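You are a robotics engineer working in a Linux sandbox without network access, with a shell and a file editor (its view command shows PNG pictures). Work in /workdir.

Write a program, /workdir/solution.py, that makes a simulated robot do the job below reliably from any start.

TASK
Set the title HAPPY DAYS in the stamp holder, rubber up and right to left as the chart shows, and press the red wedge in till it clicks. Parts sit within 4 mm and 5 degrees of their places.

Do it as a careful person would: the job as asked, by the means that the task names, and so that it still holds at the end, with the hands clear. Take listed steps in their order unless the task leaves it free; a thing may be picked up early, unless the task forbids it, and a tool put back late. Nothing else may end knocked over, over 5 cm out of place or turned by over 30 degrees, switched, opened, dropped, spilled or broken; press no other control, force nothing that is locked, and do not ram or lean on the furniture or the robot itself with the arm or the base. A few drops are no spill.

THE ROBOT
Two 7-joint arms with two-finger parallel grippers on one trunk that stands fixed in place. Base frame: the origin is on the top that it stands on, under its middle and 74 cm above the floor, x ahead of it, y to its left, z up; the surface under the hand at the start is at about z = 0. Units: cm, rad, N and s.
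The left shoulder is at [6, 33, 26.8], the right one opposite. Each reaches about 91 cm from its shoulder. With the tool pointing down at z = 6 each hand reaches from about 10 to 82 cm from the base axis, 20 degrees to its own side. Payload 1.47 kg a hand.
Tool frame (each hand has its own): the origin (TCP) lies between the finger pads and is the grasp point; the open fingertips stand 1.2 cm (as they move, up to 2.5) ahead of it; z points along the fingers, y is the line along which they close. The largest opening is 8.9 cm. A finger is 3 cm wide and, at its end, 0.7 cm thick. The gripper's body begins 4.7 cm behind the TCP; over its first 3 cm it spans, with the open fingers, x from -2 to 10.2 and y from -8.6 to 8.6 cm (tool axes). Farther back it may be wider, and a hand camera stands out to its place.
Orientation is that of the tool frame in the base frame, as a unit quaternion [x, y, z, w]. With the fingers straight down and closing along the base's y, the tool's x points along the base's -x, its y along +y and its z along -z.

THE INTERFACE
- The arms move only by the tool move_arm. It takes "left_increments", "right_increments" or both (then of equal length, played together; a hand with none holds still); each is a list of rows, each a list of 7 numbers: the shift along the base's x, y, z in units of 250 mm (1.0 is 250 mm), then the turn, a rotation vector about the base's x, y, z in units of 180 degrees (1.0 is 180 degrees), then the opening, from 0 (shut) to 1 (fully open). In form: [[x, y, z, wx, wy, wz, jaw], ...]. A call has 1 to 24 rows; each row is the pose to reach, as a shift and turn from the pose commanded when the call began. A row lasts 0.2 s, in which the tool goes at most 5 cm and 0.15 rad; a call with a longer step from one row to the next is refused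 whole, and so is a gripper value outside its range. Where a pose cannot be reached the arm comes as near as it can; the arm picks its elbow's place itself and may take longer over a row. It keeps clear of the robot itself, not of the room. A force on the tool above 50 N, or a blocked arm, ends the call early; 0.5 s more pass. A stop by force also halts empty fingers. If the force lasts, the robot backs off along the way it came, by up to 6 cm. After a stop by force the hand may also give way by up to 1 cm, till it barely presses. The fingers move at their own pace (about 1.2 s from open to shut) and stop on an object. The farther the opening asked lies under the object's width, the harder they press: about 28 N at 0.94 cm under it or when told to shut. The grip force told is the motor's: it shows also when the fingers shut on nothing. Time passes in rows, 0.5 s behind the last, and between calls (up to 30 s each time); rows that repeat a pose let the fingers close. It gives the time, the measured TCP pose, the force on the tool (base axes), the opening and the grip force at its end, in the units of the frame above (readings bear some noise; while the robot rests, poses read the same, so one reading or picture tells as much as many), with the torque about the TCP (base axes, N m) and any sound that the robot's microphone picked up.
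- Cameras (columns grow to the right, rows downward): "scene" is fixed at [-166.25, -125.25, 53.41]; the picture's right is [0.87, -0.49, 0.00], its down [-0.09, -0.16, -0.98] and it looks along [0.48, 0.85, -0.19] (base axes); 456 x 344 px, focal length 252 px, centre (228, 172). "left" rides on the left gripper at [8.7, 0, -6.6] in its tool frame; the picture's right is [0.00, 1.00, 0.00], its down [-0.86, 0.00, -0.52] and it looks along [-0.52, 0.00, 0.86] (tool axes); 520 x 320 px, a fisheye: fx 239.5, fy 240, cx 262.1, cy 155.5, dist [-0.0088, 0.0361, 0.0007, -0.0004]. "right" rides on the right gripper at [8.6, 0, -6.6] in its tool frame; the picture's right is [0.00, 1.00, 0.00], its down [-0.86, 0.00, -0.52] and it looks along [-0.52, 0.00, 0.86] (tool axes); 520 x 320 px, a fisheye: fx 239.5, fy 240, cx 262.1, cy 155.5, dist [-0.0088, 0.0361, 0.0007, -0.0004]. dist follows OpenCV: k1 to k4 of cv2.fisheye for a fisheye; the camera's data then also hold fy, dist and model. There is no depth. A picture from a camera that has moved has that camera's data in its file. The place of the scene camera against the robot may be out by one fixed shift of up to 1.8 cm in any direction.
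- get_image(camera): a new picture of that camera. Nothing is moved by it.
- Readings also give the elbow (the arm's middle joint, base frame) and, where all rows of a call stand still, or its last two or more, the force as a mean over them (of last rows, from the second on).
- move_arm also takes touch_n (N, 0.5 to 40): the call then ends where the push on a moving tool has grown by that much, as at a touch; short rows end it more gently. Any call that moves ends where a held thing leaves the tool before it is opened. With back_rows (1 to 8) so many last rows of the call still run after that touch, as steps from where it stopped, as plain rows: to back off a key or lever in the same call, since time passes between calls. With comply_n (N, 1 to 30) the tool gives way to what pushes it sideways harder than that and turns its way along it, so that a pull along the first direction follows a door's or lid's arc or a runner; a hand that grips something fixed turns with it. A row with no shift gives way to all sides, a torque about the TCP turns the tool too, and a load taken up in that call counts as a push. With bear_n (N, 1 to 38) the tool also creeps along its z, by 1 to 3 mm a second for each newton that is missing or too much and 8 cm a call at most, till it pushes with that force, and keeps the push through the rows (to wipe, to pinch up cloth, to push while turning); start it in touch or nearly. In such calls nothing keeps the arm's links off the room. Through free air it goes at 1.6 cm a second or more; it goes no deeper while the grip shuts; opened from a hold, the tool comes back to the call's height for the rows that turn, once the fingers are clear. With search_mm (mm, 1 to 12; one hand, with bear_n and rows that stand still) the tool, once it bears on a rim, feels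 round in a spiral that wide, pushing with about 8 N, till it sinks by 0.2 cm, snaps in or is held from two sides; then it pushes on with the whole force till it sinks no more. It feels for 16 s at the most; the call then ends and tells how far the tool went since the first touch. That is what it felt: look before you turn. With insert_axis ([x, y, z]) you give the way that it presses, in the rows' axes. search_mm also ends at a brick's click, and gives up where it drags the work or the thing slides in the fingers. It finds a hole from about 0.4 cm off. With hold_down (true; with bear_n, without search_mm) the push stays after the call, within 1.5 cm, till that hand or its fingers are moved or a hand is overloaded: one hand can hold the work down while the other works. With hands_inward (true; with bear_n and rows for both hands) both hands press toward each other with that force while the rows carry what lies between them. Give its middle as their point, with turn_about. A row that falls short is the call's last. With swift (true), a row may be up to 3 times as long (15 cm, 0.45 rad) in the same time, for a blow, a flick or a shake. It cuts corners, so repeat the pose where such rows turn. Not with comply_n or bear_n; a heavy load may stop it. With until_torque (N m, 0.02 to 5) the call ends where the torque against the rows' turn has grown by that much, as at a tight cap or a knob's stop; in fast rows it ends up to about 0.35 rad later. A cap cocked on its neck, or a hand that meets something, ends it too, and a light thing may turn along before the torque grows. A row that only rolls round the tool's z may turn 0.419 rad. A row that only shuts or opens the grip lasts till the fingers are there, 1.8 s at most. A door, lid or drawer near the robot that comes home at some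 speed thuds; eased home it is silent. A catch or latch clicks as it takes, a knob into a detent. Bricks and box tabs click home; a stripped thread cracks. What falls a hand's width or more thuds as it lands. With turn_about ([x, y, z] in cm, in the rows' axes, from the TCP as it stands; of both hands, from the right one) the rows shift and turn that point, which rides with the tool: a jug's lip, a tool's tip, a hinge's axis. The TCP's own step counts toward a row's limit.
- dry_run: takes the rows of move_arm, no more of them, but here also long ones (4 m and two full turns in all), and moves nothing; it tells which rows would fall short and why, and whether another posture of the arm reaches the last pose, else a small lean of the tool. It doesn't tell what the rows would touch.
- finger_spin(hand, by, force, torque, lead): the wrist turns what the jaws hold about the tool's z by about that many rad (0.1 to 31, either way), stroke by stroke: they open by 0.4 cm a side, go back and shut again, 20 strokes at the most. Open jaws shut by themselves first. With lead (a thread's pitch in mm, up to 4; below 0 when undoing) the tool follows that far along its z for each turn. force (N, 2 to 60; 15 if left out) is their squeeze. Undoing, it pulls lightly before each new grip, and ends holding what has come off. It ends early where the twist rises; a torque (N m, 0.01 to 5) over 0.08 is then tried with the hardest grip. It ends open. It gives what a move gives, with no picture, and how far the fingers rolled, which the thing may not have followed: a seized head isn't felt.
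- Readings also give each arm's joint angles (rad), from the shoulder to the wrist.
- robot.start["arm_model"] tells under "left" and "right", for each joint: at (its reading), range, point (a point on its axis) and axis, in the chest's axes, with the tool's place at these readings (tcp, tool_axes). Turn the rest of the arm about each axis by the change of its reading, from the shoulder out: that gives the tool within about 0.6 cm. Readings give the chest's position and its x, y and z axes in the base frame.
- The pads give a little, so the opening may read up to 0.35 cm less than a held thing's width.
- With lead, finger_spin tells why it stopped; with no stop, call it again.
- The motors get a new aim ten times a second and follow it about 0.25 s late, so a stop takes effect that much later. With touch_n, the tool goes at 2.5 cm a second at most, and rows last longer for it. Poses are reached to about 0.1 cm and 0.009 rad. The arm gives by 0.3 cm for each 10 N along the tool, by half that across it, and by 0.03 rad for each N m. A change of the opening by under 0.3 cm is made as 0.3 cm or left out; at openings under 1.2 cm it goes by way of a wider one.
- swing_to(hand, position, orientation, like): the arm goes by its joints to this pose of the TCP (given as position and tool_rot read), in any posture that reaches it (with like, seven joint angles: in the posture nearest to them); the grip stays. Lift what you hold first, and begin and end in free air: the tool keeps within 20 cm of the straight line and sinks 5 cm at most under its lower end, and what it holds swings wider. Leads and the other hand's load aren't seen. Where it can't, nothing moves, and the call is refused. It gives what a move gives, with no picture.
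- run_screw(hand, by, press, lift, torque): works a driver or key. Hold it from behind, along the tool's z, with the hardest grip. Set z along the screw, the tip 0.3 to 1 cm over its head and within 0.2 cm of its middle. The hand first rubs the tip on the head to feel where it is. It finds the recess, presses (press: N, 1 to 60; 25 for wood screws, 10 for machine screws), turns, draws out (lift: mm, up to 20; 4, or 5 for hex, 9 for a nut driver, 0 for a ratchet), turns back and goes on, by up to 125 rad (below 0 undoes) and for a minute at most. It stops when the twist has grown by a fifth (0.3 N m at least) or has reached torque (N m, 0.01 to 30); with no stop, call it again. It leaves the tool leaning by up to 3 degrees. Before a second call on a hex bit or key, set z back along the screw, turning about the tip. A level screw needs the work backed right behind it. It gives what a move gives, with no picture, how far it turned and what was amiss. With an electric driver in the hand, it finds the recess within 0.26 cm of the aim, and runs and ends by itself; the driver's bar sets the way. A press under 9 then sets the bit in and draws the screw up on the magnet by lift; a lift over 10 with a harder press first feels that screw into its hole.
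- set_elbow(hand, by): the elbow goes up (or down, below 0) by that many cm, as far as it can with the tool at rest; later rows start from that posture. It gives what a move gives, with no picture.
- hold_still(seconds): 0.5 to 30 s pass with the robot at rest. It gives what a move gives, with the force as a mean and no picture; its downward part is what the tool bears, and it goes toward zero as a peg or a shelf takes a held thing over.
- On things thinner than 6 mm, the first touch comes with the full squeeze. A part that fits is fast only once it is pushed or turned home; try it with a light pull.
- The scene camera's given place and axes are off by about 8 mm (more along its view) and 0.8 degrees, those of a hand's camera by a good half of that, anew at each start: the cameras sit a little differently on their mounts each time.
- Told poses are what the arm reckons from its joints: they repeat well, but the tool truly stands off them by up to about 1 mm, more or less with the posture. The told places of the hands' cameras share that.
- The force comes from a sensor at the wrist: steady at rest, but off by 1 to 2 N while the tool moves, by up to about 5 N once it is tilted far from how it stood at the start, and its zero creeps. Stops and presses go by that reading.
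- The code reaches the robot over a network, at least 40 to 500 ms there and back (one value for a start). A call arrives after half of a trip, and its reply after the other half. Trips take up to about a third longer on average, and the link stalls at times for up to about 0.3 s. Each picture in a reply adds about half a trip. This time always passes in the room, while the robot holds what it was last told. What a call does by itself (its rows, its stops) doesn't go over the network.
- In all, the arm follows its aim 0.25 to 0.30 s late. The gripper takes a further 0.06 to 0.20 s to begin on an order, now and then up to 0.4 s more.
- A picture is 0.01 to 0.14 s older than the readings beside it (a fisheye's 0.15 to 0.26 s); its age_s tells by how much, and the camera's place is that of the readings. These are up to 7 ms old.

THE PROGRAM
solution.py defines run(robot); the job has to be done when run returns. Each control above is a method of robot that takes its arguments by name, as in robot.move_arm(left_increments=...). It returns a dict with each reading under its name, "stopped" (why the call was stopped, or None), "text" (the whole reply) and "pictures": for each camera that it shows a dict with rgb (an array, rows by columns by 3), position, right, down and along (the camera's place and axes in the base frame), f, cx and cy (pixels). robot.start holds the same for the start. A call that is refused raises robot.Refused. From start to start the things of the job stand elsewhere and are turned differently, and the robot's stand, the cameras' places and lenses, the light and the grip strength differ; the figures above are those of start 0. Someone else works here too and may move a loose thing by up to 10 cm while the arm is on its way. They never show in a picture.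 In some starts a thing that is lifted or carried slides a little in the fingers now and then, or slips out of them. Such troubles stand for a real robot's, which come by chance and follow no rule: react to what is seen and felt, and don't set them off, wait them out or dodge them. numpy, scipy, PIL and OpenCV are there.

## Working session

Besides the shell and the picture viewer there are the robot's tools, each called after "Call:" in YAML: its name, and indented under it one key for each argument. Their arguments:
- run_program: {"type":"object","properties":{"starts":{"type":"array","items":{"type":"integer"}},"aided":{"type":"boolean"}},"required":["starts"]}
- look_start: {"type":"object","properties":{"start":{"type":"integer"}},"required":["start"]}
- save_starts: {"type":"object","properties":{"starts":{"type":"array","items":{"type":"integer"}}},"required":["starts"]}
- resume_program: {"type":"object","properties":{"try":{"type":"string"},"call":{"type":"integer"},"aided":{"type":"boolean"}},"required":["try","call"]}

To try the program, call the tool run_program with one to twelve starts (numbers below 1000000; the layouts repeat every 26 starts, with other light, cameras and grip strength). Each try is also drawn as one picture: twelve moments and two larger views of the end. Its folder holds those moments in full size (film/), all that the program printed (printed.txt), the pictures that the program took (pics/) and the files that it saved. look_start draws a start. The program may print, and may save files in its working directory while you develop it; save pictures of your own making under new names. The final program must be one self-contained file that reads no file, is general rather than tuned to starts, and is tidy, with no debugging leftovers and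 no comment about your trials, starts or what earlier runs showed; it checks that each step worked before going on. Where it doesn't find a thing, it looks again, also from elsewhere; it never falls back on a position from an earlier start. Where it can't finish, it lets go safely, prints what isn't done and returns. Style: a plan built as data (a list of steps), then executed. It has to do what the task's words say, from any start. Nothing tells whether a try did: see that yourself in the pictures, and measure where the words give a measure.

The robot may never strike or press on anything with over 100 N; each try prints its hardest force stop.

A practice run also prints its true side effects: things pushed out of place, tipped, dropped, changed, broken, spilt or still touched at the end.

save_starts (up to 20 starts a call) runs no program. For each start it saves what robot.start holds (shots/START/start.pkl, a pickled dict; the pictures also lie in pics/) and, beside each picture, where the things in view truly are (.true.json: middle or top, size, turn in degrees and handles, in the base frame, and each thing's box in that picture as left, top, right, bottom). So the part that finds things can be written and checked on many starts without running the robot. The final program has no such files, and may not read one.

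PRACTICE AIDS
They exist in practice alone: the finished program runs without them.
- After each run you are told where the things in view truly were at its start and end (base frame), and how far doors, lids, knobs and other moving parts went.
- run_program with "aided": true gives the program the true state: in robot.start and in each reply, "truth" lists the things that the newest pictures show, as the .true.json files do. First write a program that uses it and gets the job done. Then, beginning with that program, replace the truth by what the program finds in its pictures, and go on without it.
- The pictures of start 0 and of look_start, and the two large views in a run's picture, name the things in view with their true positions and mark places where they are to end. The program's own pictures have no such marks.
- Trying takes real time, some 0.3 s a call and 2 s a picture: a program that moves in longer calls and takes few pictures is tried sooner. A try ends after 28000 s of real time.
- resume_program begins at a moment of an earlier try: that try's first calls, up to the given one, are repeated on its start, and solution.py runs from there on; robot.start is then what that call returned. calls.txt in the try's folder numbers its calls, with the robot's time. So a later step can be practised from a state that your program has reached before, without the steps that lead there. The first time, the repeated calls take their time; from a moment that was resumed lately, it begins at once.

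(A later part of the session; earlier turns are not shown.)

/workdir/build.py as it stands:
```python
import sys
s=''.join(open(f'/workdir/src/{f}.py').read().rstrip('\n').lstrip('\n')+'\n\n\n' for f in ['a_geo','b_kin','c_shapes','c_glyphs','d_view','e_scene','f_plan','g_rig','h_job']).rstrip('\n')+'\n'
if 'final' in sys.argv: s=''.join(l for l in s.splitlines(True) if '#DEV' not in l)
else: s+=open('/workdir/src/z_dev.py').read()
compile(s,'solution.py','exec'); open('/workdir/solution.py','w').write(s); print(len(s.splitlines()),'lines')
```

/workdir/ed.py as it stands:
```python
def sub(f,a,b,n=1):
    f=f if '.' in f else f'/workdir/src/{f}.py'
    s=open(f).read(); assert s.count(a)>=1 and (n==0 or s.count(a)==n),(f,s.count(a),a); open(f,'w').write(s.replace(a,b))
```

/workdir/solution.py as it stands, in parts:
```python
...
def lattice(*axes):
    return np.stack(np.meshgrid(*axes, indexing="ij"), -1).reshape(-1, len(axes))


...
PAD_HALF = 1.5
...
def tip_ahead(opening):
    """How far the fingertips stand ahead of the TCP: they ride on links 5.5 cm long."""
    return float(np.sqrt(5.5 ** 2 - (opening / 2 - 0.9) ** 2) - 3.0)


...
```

```bash
cd /workdir && cat src/f_plan.py; sed -n 1158,1164p solution.py
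```

```text
# ---------------------------------------------------------------- planning

BASE_RADIUS, MAST_RADIUS = 7.8, 7.0
HOVER = 4.0
PARKED = {"left": 155, "right": -155}


def skin(low, high, step):
    points = lattice(*[np.linspace(a, b, int(np.ceil((b - a) / step)) + 1) for a, b in zip(low, high)])
    return points[(np.isclose(points, low) | np.isclose(points, high)).any(1)]


@lru_cache(maxsize=None)
def hand_points(opening):
    """Points on the hand and wrist in the tool frame, and the room that each of them needs."""
    wide = min(opening / 2 + 5.6, 8.6)
    groups = [(skin(*box, step), need) for box, (step, need)
              in zip(finger_boxes(opening), 2 * [(0.38, 0.12), (0.5, 0.15), (1.0, 0.3), (1.3, 0.4)])]
    groups += [(skin(*box, 1.3), 0.6) for box in (((-1.2, -wide, -11), (1.2, wide, -5.5)),
                                                  ((6.0, -2.5, -9), (10.2, 2.5, -4.7)),
                                                  ((3.0, -2.5, -14), (10.0, 2.5, -9)))]
    ring = np.array([turn("z", angle)[:, 0] for angle in range(0, 360, 20)])
    groups += [(ring * (4.2 if back < 15 else 5.0) - back * UP, 0.6) for back in np.arange(7.7, 32, 2.0)]
    return np.vstack([points for points, _ in groups]), np.concatenate([np.full(len(p), need) for p, need in groups])


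@dataclass
class Move:
    """One hand takes a part at pick and sets it down so that it has the pose goal."""

    hand: str
    part: Part
    pick: np.ndarray
    width: float
    opening: float
    goal: np.ndarray = None

    @property
    def place(self):
        return self.goal @ inv(self.part.pose) @ self.pick


def slot_pose(holder, index):
    """Where the part with this number belongs, counted from the holder's right end."""
    if index < len(TITLE):
        return holder @ pose((CHANNEL_HALF[0] - STAMP[0] * (index + 0.5), 0, FLOOR_Z - MAT_Z + STAMP[2] / 2))
    return holder @ pose((WEDGE[0] / 2 - CHANNEL_HALF[0], 0, FLOOR_Z - MAT_Z + WEDGE[2] / 2))


def entry_pose(holder, index):
    """Where it is lowered: a stamp clear of its neighbour, the wedge in the middle of the gap that is left."""
    return slot_pose(holder, index) @ pose((-0.6 if index < len(TITLE) else 0.15, 0, 0))


def in_place(view, part):
    """Whether a view shows a part of the row in its slot; the wedge has some play till it is pressed."""
    t, play = confirmed(view, part), 0.55 if part.name == "wedge" else 0.35
    log("after", part.name, t is not None and apply(inv(part.pose), t[:3, 3]).round(2), versus(part.name, part.pose), quiet=True)  #DEV
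    return t is not None and apart(t[:3, 3], part.at) < play and t[:3, 0] @ part.pose[:3, 0] > np.cos(np.radians(5))


def grips_alone(pick, width, solids):
    """Whether the pads close to a width without taking anything else between them."""
    pads = lattice(np.linspace(-PAD_HALF, PAD_HALF, 9), (-width / 2, width / 2), tip_ahead(width) - np.arange(0.3, 3, 0.4))
    return distances(apply(pick, pads), solids).min() > 0.17


def row_grasps(part):
    """Grips from above that leave the face toward the neighbour in the row free: (cost, pick, width, opening)."""
    width, depth = part.size[1], 1.35 if part.name == "wedge" else 1.45
    tcp = (part.size[0] / 2 - 0.2 - PAD_HALF, 0, part.size[2] / 2 - depth + tip_ahead(width))
    return [(cost, part.pose @ pose(tcp, tool_rot(yaw)), width, width + spare)
            for yaw in (0, 180) for cost, spare in ((0.0, 1.2), (0.8, 0.7))]


def any_grasps(part, pitches=(0, 12, -12, -22, -28, 25, 40, 55, 66), offsets=(0, 0.5, -0.5, 1, -1, 1.5, -1.5),
               shorts=(0, 0.45, 0.8)):
    """Grips across either level axis of a part, at many leans, offsets and depths: (cost, pick, width, opening)."""
    *level, vertical = np.argsort(np.abs(part.pose[2, :3]))
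    down = -part.pose[:3, vertical] * np.sign(part.pose[2, vertical])
    top = part.at - down * part.size[vertical] / 2
    for axis, sign in itertools.product(level, (1, -1)):
        across, width = sign * part.pose[:3, axis], part.size[axis]
        square = np.array([np.cross(across, down), across, down]).T
        face = apply(part.pose, lattice(*[[0] if k == axis else np.arange(0.05, size, 0.1) - size / 2
                                          for k, size in enumerate(part.size)]))
        for pitch, offset, short in itertools.product(pitches, offsets, shorts):
            rot = square @ turn("y", pitch)
            depth = min(1.5, part.size[vertical] - 0.25 - PAD_HALF * abs(np.sin(np.radians(pitch)))) - short
            pick = pose(top + square @ (offset, 0, depth) - tip_ahead(width) * rot[:, 2], rot)
            on_pad = apply(inv(pick), face)
            area = 0.01 * ((np.abs(on_pad[:, 0]) < PAD_HALF) & (on_pad[:, 2] < tip_ahead(width))).sum()
            if area > 0.8:
                cost = abs(pitch) / 60 + abs(offset) / 5 + max(0.0, 2.6 - area) + 3 * abs(across[2])
                yield from ((cost + extra, pick, width, width + spare) for extra, spare in ((0.0, 1.2), (0.8, 0.7)))


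def view_pose(target, distance, yaw, pitch):
    """The tool pose from which its camera looks straight at a point."""
    rot = tool_rot(yaw, pitch)
    return pose(np.asarray(target) - rot @ (distance * CAMERA_ALONG + CAMERA_AT), rot)


class Bench:
    """What is known of the bench, and which poses of the hands are safe on it."""

    def __init__(self, arms):
        self.arms, self.fixtures = arms, None
        self.parts, self.row = [], []
        self.barred, self.vacated = [], []  # poses that a hand couldn't take, and poses that parts were moved away from
        self.columns = [(arm.shoulder[:2], BASE_RADIUS) for arm in arms.values()] + [(np.zeros(2), MAST_RADIUS)]

    def merge(self, seen):
        """Take newly seen parts in, in place of known ones that they contradict."""
        for part in seen:
            there = [old for old in self.parts if overlaps(part, [old.solid]) or part.name == old.name == "wedge"]
            if not any(old.checked and old.name == part.name and np.linalg.norm(old.at - part.at) < 0.4
                       for old in there):
                self.parts = [old for old in self.parts if old not in there] + [part]

    def solids(self, *without):
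        """Everything to keep off; before the first look, a slab as high as anything on the bench."""
        if self.fixtures is None:
            return [solid(np.eye(4), (0, -99, -9), (99, 99, 14.5))]
        around = [solid(np.eye(4), (-99, -99, -9), (99, 99, 0)),
                  solid(self.fixtures["board"], (-99, 25.5, -9), (99, 99, 99))]
        loose = [part.solid for part in self.parts + self.row if part not in without]
        return around + fixture_solids(self.fixtures) + loose

    def room(self, tool, opening, solids, load=(), off_robot=0.0):
        """The spare room in cm around a hand, and around points of a load given in its frame."""
        points, need = hand_points(round(float(opening), 1))
        points, need = apply(tool, np.vstack([points, *load])), np.r_[need, np.zeros(len(load))]
        off_columns = min(np.hypot(*(points[:, :2] - at).T).min() - radius for at, radius in self.columns)
        return min((distances(points, solids) - need).min(), off_columns - off_robot)

    def posture(self, hand, tool):
        """Joint angles for a tool pose that keep the forearm's end off the robot and the bench, or None."""
        for q in self.arms[hand].postures(tool):
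            wrist = self.arms[hand].forward(q)[1][5]
            if wrist[2] > 8.5 and all(apart(wrist, at) > radius + 4.5 or wrist[2] > 42 for at, radius in self.columns):
                return q
        return None

    def strain(self, hand, tool):
        """A cost for working cramped, stretched or with the fingertips close to the robot."""
        reach = apart(tool[:3, 3] - 24 * tool[:3, 2], self.arms[hand].shoulder)
        gap = min(apart(apply(tool, tip_ahead(0) * UP), at) - radius for at, radius in self.columns)
        return max(0.0, (22 - reach) / 10, (reach - 63) / 10) + 2 * max(0.0, 3.5 - gap)

    def workable(self, hand, tool):
        if any(hand == other and alike(tool, t, 2.0, 0.08) for other, t in self.barred):
            return False
        return all(self.posture(hand, t) is not None for t in (tool, shifted(tool, HOVER * UP)))

    def fits(self, tool, opening, solids, off_robot=0.0):
        return all(self.room(shifted(tool, up * UP), opening, solids, off_robot=off_robot) > 0 for up in (0, HOVER))

    def plan(self, part, grasps, goals, active):
        """The safest move that takes a part by one of the grasps to one of the goals, or None."""
        if not goals:
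            return None
        solids, options = self.solids(part), []
        for cost, pick, width, opening in grasps:
            place = Move(None, part, pick, width, opening, goals[0]).place
            points, need = hand_points(round(float(opening), 1))
            if place[2, 2] < -0.25 and (apply(place, points)[:, 2] - need).min() > MAT_Z + 0.1:
                room = self.room(pick, opening, solids)
                options += [(cost + 4 * max(0.0, 0.35 - room) + self.strain(hand, pick) + 0.3 * (hand != active),
                             Move(hand, part, pick, width, opening)) for hand in HANDS if room > 0]
        for _, move in sorted(options, key=lambda option: option[0]):
            grippable = grips_alone(move.pick, move.width, solids) and self.fits(move.pick, move.opening, solids)
            if grippable and self.workable(move.hand, move.pick) and self.aim(move, goals):
                return move
        return None

    def aim(self, move, goals):
        """Give a move the first of the goals at which its hand has room, well off the robot if it can be."""
        solids = self.solids(move.part)
        for off_robot, move.goal in itertools.product((8.0, 0.0), goals):
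            if self.fits(move.place, move.opening, solids, off_robot) and self.workable(move.hand, move.place):
                return True
        return False

    def spots(self, part, rot):
        """Poses for a part at free places on the mat, the nearest first."""
        board = self.fixtures["board"]
        places = apply(board, lattice(np.arange(-38, 39, 2), np.arange(-12.5, 8, 2), [0.6]))
        others = [box for box in self.solids(part) if box[0][2, 3] > MAT_Z]
        card = fixture_solids(self.fixtures)[:1]
        free = (distances(places, others, 9.0) > 4.4) & (distances(places, card, 9.0) > 8.5)
        places = [place for place in places[free] if all(apart(place, at) > 25 for at, _ in self.columns)]
        chosen = []
        for place in sorted(places, key=lambda place: apart(place, part.at)):
            if all(apart(place, other) > np.clip(0.35 * apart(place, chosen[0]), 3.5, 9) for other in chosen):
                chosen.append(place)
        poses = [resting(part.size, place, turn("z", yaw) @ rot, MAT_Z)
                 for place in chosen for yaw in sorted(range(-135, 181, 45), key=abs)]
        solids = self.solids(part)
        return [t for t in poses if not any(alike(t, old, 3.0, 0.4) for old in (part.pose, *self.vacated))
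                and self.handy(Part(part.name, t), solids)]

    def handy(self, part, solids):
        """Whether a part could be gripped with ease for the row or, if it lies, for standing it up."""
        grasps = row_grasps(part) if part.upright else any_grasps(part, (-22,), (0,), (0,))
        return any(pick[:2, 2] @ part.pose[:2, 2] < 0.1 and self.room(pick, opening, solids) > 0.1
                   and any(self.strain(hand, pick) == 0 and self.workable(hand, pick) for hand in HANDS)
                   for _, pick, width, opening in grasps if width < part.size[2] and opening > width + 1)

    def to_row(self, part, active):
        """The move that puts a part next in the row, if it can be taken for that as it stands."""
        if not (part.upright and part.sure):
            return None
        goals = [entry_pose(self.fixtures["holder"], len(self.row))]
        move = self.plan(part, row_grasps(part), goals, active)
        if move is None and part.name == "wedge":  # it fits either way round
            part.pose = part.pose @ HALF_TURN
            move = self.plan(part, row_grasps(part), goals, active)
        return move

    def to_spot(self, part, active):
        """The move to a free place that leaves a part upright, or else as near to it as can be."""
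        grasps = list(any_grasps(part))
        sides = sorted([*np.eye(3), *-np.eye(3)], key=lambda side: -part.pose[2, :3] @ side)[:5]
        if part.sure and not part.upright:
            sides = sorted((side for side in sides if side[2] >= 0), key=lambda side: -side[2])
        else:
            sides = sides[:1]
        moves = (self.plan(part, grasps, self.spots(part, tipped_up(part.pose[:3, :3], side)), active)
                 for side in sides)
        return next(filter(None, moves), None)

    def in_the_way(self):
        """Loose parts in the holder's channel, or so near it that the fingers would meet them."""
        lane = solid(self.fixtures["holder"], (-12, -2.8, 1.2), (12, 2.8, 9))
        return [part for part in self.parts
                if distances(apply(part.pose, skin(-part.size / 2, part.size / 2, 0.6)), [lane]).min() < 0]

    def in_the_open(self, hand, q):
        """A posture like q, but with the hand upright on a ring about the shoulder where it can swing and turn."""
        arm = self.arms[hand]
        now = arm.forward(q)[0][:3, 3]
        ring = [arm.shoulder + turn("z", angle) @ (35, 0, 0) for angle in range(-165, 166, 5)]
        at = min((at for at in ring if apart(at, (0, 0)) > 24), key=lambda at: apart(at, now))
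        tool = pose((*at[:2], max(now[2], 21)), tool_rot(heading(arm.shoulder - at)))
        return np.r_[next(arm.postures(tool), q)[:6], np.clip(q[6], -ROLL_LIMIT, ROLL_LIMIT)]

    def viewpoint(self, target, distance, yaw, active):
        """A hand and a tool pose for looking at a point, toward yaw as nearly as can be; or None."""
        solids = self.solids()
        hands = sorted(HANDS, key=lambda hand: hand != active)
        choices = itertools.product(hands, (0, 20, -20, 40, -40, 65, -65, 90, -90), (-14, -4, 8, 20))
        for hand, off, pitch in sorted(choices, key=lambda c: 50 * (c[0] != active) + abs(c[1]) + 1.5 * c[2]):
            tool = view_pose(target, distance, yaw + off, pitch)
            if self.room(tool, OPEN, solids, off_robot=3.0) > 1.0 and self.workable(hand, tool):
                return hand, tool
        return None

def grips_alone(pick, width, solids):
    """Whether the pads close to a width without taking anything else between them."""
    pads = lattice(np.linspace(-PAD_HALF, PAD_HALF, 9), (-width / 2, width / 2), tip_ahead(width) - np.arange(0.3, 3, 0.4))
    return distances(apply(pick, pads), solids).min() > 0.17
```

```bash
cd /workdir && cat src/g_rig.py; cat exp_drop.py; cat rep.py
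```

```text
# --------------------------------------------------------------- the robot

LONGEST_SWING = (1.2, 1.0, 1.2, 1.2, 1.5, 1.5, 7.0)


class Setback(Exception):
    """Something didn't go as planned; the step is taken up again."""


class Unfinished(Exception):
    """A step can't be done."""


def raised(t, height):
    return shifted(t, max(0.0, height - t[2, 3]) * UP)


class Rig:
    """The robot's controls; one hand works while the other is parked."""

    def __init__(self, robot):
        self.robot, self.reading, self.sounds = robot, robot.start, []
        chest = pose(robot.start["chest position"], np.array(robot.start["chest axes"]).T)
        self.arms = {hand: Arm(robot.start["arm_model"][hand], chest) for hand in HANDS}
        self.bench = Bench(self.arms)
        self.jaw = {hand: min(1.0, self.width(hand) / OPEN) for hand in HANDS}
        self.mounts, self.active, self.load = {}, None, None

    def tool(self, hand=None):
        hand = hand or self.active
        return pose(self.reading[f"{hand}_position"], Rotation.from_quat(self.reading[f"{hand}_tool_rot"]).as_matrix())

    def width(self, hand=None):
        return self.reading[f"{hand or self.active}_width"]

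    def take(self, reply):
        self.reading = {**self.reading, **reply}
        self.sounds += [str(reply["heard"])] if reply.get("heard") else []
        trace(self, reply)  #DEV
        return reply["stopped"]

    def rows(self, target, step):
        here = self.tool()
        shift, spin = target[:3, 3] - here[:3, 3], angle_of(target[:3, :3] @ here[:3, :3].T)
        count = int(np.clip(np.ceil(max(np.linalg.norm(shift) / step, np.linalg.norm(spin) / 0.12)), 1, 23))
        return [[float(v) for v in (*(shift * k / count / 25), *(spin * k / count / np.pi), self.jaw[self.active])]
                for k in [*range(1, count + 1), count]]

    def glide(self, target, step=2.5, **guards):
        """Go straight to a pose by steps of so many cm; gives why the move was stopped, if it was."""
        return self.take(self.robot.move_arm(**{f"{self.active}_increments": self.rows(target, step)}, **guards))

    def rise(self, cm):
        return self.glide(shifted(self.tool(), cm * UP), 1.5)

    def force(self, down=0.0):
        """The force on the tool at rest, after going down by so many cm."""
        rows = 3 * [[0, 0, -down / 25, 0, 0, 0, self.jaw[self.active]]]
        self.take(self.robot.move_arm(**{f"{self.active}_increments": rows}))
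        return np.array(self.reading[f"{self.active}_contact_force"])

    def in_reach(self, target):
        reply = self.robot.dry_run(**{f"{self.active}_increments": self.rows(target, 5.0)})
        if "fall short" in reply["text"]: log("dry", reply["text"][:400])  #DEV
        return "fall short" not in reply["text"]

    def set_jaws(self, opening):
        self.jaw[self.active] = min(1.0, opening / OPEN)
        self.take(self.robot.move_arm(**{f"{self.active}_increments": [[0, 0, 0, 0, 0, 0, self.jaw[self.active]]]}))

    def look(self):
        reply = self.robot.get_image(camera=self.active)
        picture = reply["pictures"][self.active]
        view = View(picture, self.active, self.tool(), self.width(), self.mounts.get(self.active))
        keep(self, view, reply)  #DEV
        if self.bench.fixtures:
            view.screens = fixture_solids(self.bench.fixtures)[:1]
        return view

    def use(self, hand):
        """Make a hand the working one, with the other swung away from the bench."""
        if hand != self.active:
            idle = self.active = OTHER[hand]
            away = turn("z", PARKED[idle]) @ (54, 0, 0)
            self.travel(pose(self.arms[idle].shoulder + away, tool_rot(PARKED[idle] + 180)))
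            self.active = hand

    def travel(self, target):
        """Swing to a pose by the lowest way that is clear of everything known."""
        for height, roundabout in itertools.product((0, 13, 17, 21, 26, 32), (False, True)):
            way = self.way_to(target, height, roundabout)
            if way is None:
                continue
            try:
                stopped = self.tool()[2, 3] < height - 0.2 and self.glide(raised(self.tool(), height))
                for t, q in way:
                    stopped = stopped or self.take(self.robot.swing_to(
                        hand=self.active, position=t[:3, 3].tolist(), like=q.tolist(),
                        orientation=Rotation.from_matrix(t[:3, :3]).as_quat().tolist()))
            except self.robot.Refused:
                log("refused", height, roundabout, sys.exc_info()[1], t[:3, 3], round(heading(t[:3, 1]) - 90), q, self.robot.dry_run(**{f"{self.active}_increments": self.rows(t, 5.0)})["text"][:300])  #DEV
                continue
            if not stopped and np.linalg.norm(self.tool()[:3, 3] - target[:3, 3]) > 0.3:
                stopped = self.glide(target)
            if self.load and self.width() < 0.8:
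                raise Setback("it slipped out of the fingers")
            if not stopped and np.linalg.norm(self.tool()[:3, 3] - target[:3, 3]) < 0.5:
                return
            if "near the robot" not in (stopped or ""):
                break
        self.bench.barred.append((self.active, target))
        raise Setback("no clear way for the arm")

    def way_to(self, target, height, roundabout):
        """Stops (pose, joint angles) of a clear way at a height, straight or through the open; or None."""
        hand, arm, bench = self.active, self.arms[self.active], self.bench
        start, end = raised(self.tool(), height), raised(target, height)
        postures = [arm.solve(start, self.reading[f"{hand}_joint angles"]), bench.posture(hand, end)]
        if any(q is None for q in postures):
            return None
        if roundabout:
            postures[1:1] = [bench.in_the_open(hand, q) for q in postures]
        load = () if self.load is None else apply(self.load.pose, skin(-self.load.size / 2, self.load.size / 2, 0.9))
        room = partial(bench.room, opening=self.width(), solids=bench.solids(), load=load)
        least, way = min(0.9, room(start) - 0.15, room(end) - 0.15), []
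        for a, b in zip(postures, postures[1:]):
            if any(room(arm.forward(q)[0]) < least for q in np.linspace(a, b, 40)):
                return None
            legs = int(np.ceil(np.abs((b - a) / LONGEST_SWING).max() + 1e-6))
            way += list(np.linspace(a, b, legs + 1)[1:])
        return [(arm.forward(q)[0], q) for q in way[:-1]] + [(end, way[-1])]

_pick = Job.pick_up; DROP = {}
def pick_up(self, move):
    _pick(self, move)
    rig, b = self.rig, self.bench
    rng = DROP.setdefault('rng', np.random.default_rng(int(np.asarray(rig.robot.start['pictures']['left']['rgb']).sum()) % 9973))
    n = len(b.row)
    if n in DROP.setdefault('which', list(rng.choice(10, 3, replace=False)) + [10, 10]) and move.part.upright and apart(move.goal[:3, 3], entry_pose(b.fixtures['holder'], n)[:3, 3]) < 0.1:
        DROP['which'].remove(n)
        for _ in range(20):
            at = apply(b.fixtures['holder'], (rng.uniform(-10, 10), rng.uniform(-2.6, 2.6), rng.uniform(7, 17)))
            goal = pose(at, turn('z', rng.uniform(-60, 60)) @ turn('x', rng.normal(0, 4)) @ move.goal[:3, :3])
            t = goal @ inv(rig.load.pose)
            if b.workable(move.hand, t) and b.room(t, 4, b.solids()) > 1: break
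        rig.travel(t); rig.set_jaws(move.width + 1.0); rig.set_jaws(0)
        r = rig.robot.get_image(camera=rig.active)
        q = [(q['name'], (np.array(q['centre']) - b.fixtures['holder'][:3, 3] * (1, 1, 0)).round(1).tolist(), q['yaw'], q['tilt']) for q in r.get('truth') or [] if q['name'] == {'*': 'star stamp', 'wedge': 'red wedge'}.get(move.part.name, f'letter {move.part.name.lower()} stamp')]
        log('DROP', n, move.part.name, at.round(1), q)
        self.check_grip(move)
Job.pick_up = pick_up
"""compact report of runs: python3 rep.py PREFIX [-v]"""
import sys,glob,re,os
for d in sorted(glob.glob(f'runs/{sys.argv[1]}*'),key=lambda d:int(d.split('start')[1].split('_')[0])):
    if not os.path.exists(d+'/log.txt'): continue
    L=[l.rstrip() for l in open(d+'/log.txt')]
    M=[l for l in L if not l.startswith('   .')]
    c=lambda w:sum(w in l for l in M)
    print('==',d[5:],M[-1][:40],'picks',c('PICK'),'noted',c('] noted'),'surveys',c('] bench'),'refused',c('] refused'),'lowered',c('lowered'))
    last=None
    for l in M:
        if 'PRINT' in l or 'Error' in l or '] dry' in l:
            k=l.split('] ',1)[-1]
            if k!=last: print('    ',l[:170])
            last=k
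```

```bash
cd /workdir && python3 - <<'E'
from ed import sub
sub('f_plan','''    pads = lattice(np.linspace(-PAD_HALF, PAD_HALF, 9), (-width / 2, width / 2), tip_ahead(width) - np.arange(0.3, 3, 0.4))
''','''    depths = tip_ahead(width) - np.arange(0.3, 3, 0.4)
    pads = lattice(np.linspace(-PAD_HALF, PAD_HALF, 9), (-width / 2, width / 2), depths)
''')
E
python3 build.py final && python3 tidy.py; cp -r src src_bak_026; sed -n 1,60p solution.py
```

```text
1904 lines
unused ['_', '__init__']
undefined {'trouble'}
long []
['    def in_the_open(self, hand, q):', '            postures[1:1] = [bench.in_the_open(hand, q) for q in postures]', '                print(f"{name}: {trouble}")', '            print(f"Stopped: {trouble}. Not done: " + "; ".join(aim for aim, _, _ in PLAN[number:]))']
"""Set the title HAPPY DAYS in the stamp holder and lock it with the red wedge.

The hand cameras find the holder and the parts. The parts go into the holder's channel one by one, by sight and
touch; stamps that lie or stand awkwardly are first set upright on a free place. PLAN, at the end, lists the steps.
Lengths are in cm, and poses are 4 x 4 matrices in the base frame.
"""

import contextlib
import itertools
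from collections import Counter
from dataclasses import dataclass, replace
from functools import cached_property, lru_cache, partial

import cv2
import numpy as np
from scipy import ndimage
from scipy.optimize import least_squares
from scipy.spatial.transform import Rotation

TITLE = "HAPPY*DAYS"
ROW = (*TITLE, "wedge")
HANDS = ("left", "right")
OTHER = {"left": "right", "right": "left"}
UP = np.array([0.0, 0.0, 1.0])


# ---------------------------------------------------------------- geometry

def turn(axis, degrees):
    return Rotation.from_euler(axis, degrees, degrees=True).as_matrix()


def rotvec(w):
    return cv2.Rodrigues(np.asarray(w, float))[0]


def angle_of(rot):
    return Rotation.from_matrix(rot).as_rotvec()


def pose(position=(0, 0, 0), rot=np.eye(3)):
    out = np.eye(4)
    out[:3, :3], out[:3, 3] = rot, position
    return out


def inv(t):
    return pose(-t[:3, :3].T @ t[:3, 3], t[:3, :3].T)


def apply(t, points):
    return np.asarray(points, float) @ t[:3, :3].T + t[:3, 3]


def shifted(t, by):
    return pose(t[:3, 3] + by, t[:3, :3])


def heading(v):
    return float(np.degrees(np.arctan2(v[1], v[0])))
```

```bash
cd /workdir && python3 build.py && tail -3 solution.py
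```

```text
1952 lines
    finally:
        log('END cpu', round(time.process_time()))
        if 'rig' in LAST: pickle.dump(dict(shots=SHOTS, mounts=LAST['rig'].mounts, fixtures=LAST['rig'].bench.fixtures), open('run.pkl', 'wb'))
```

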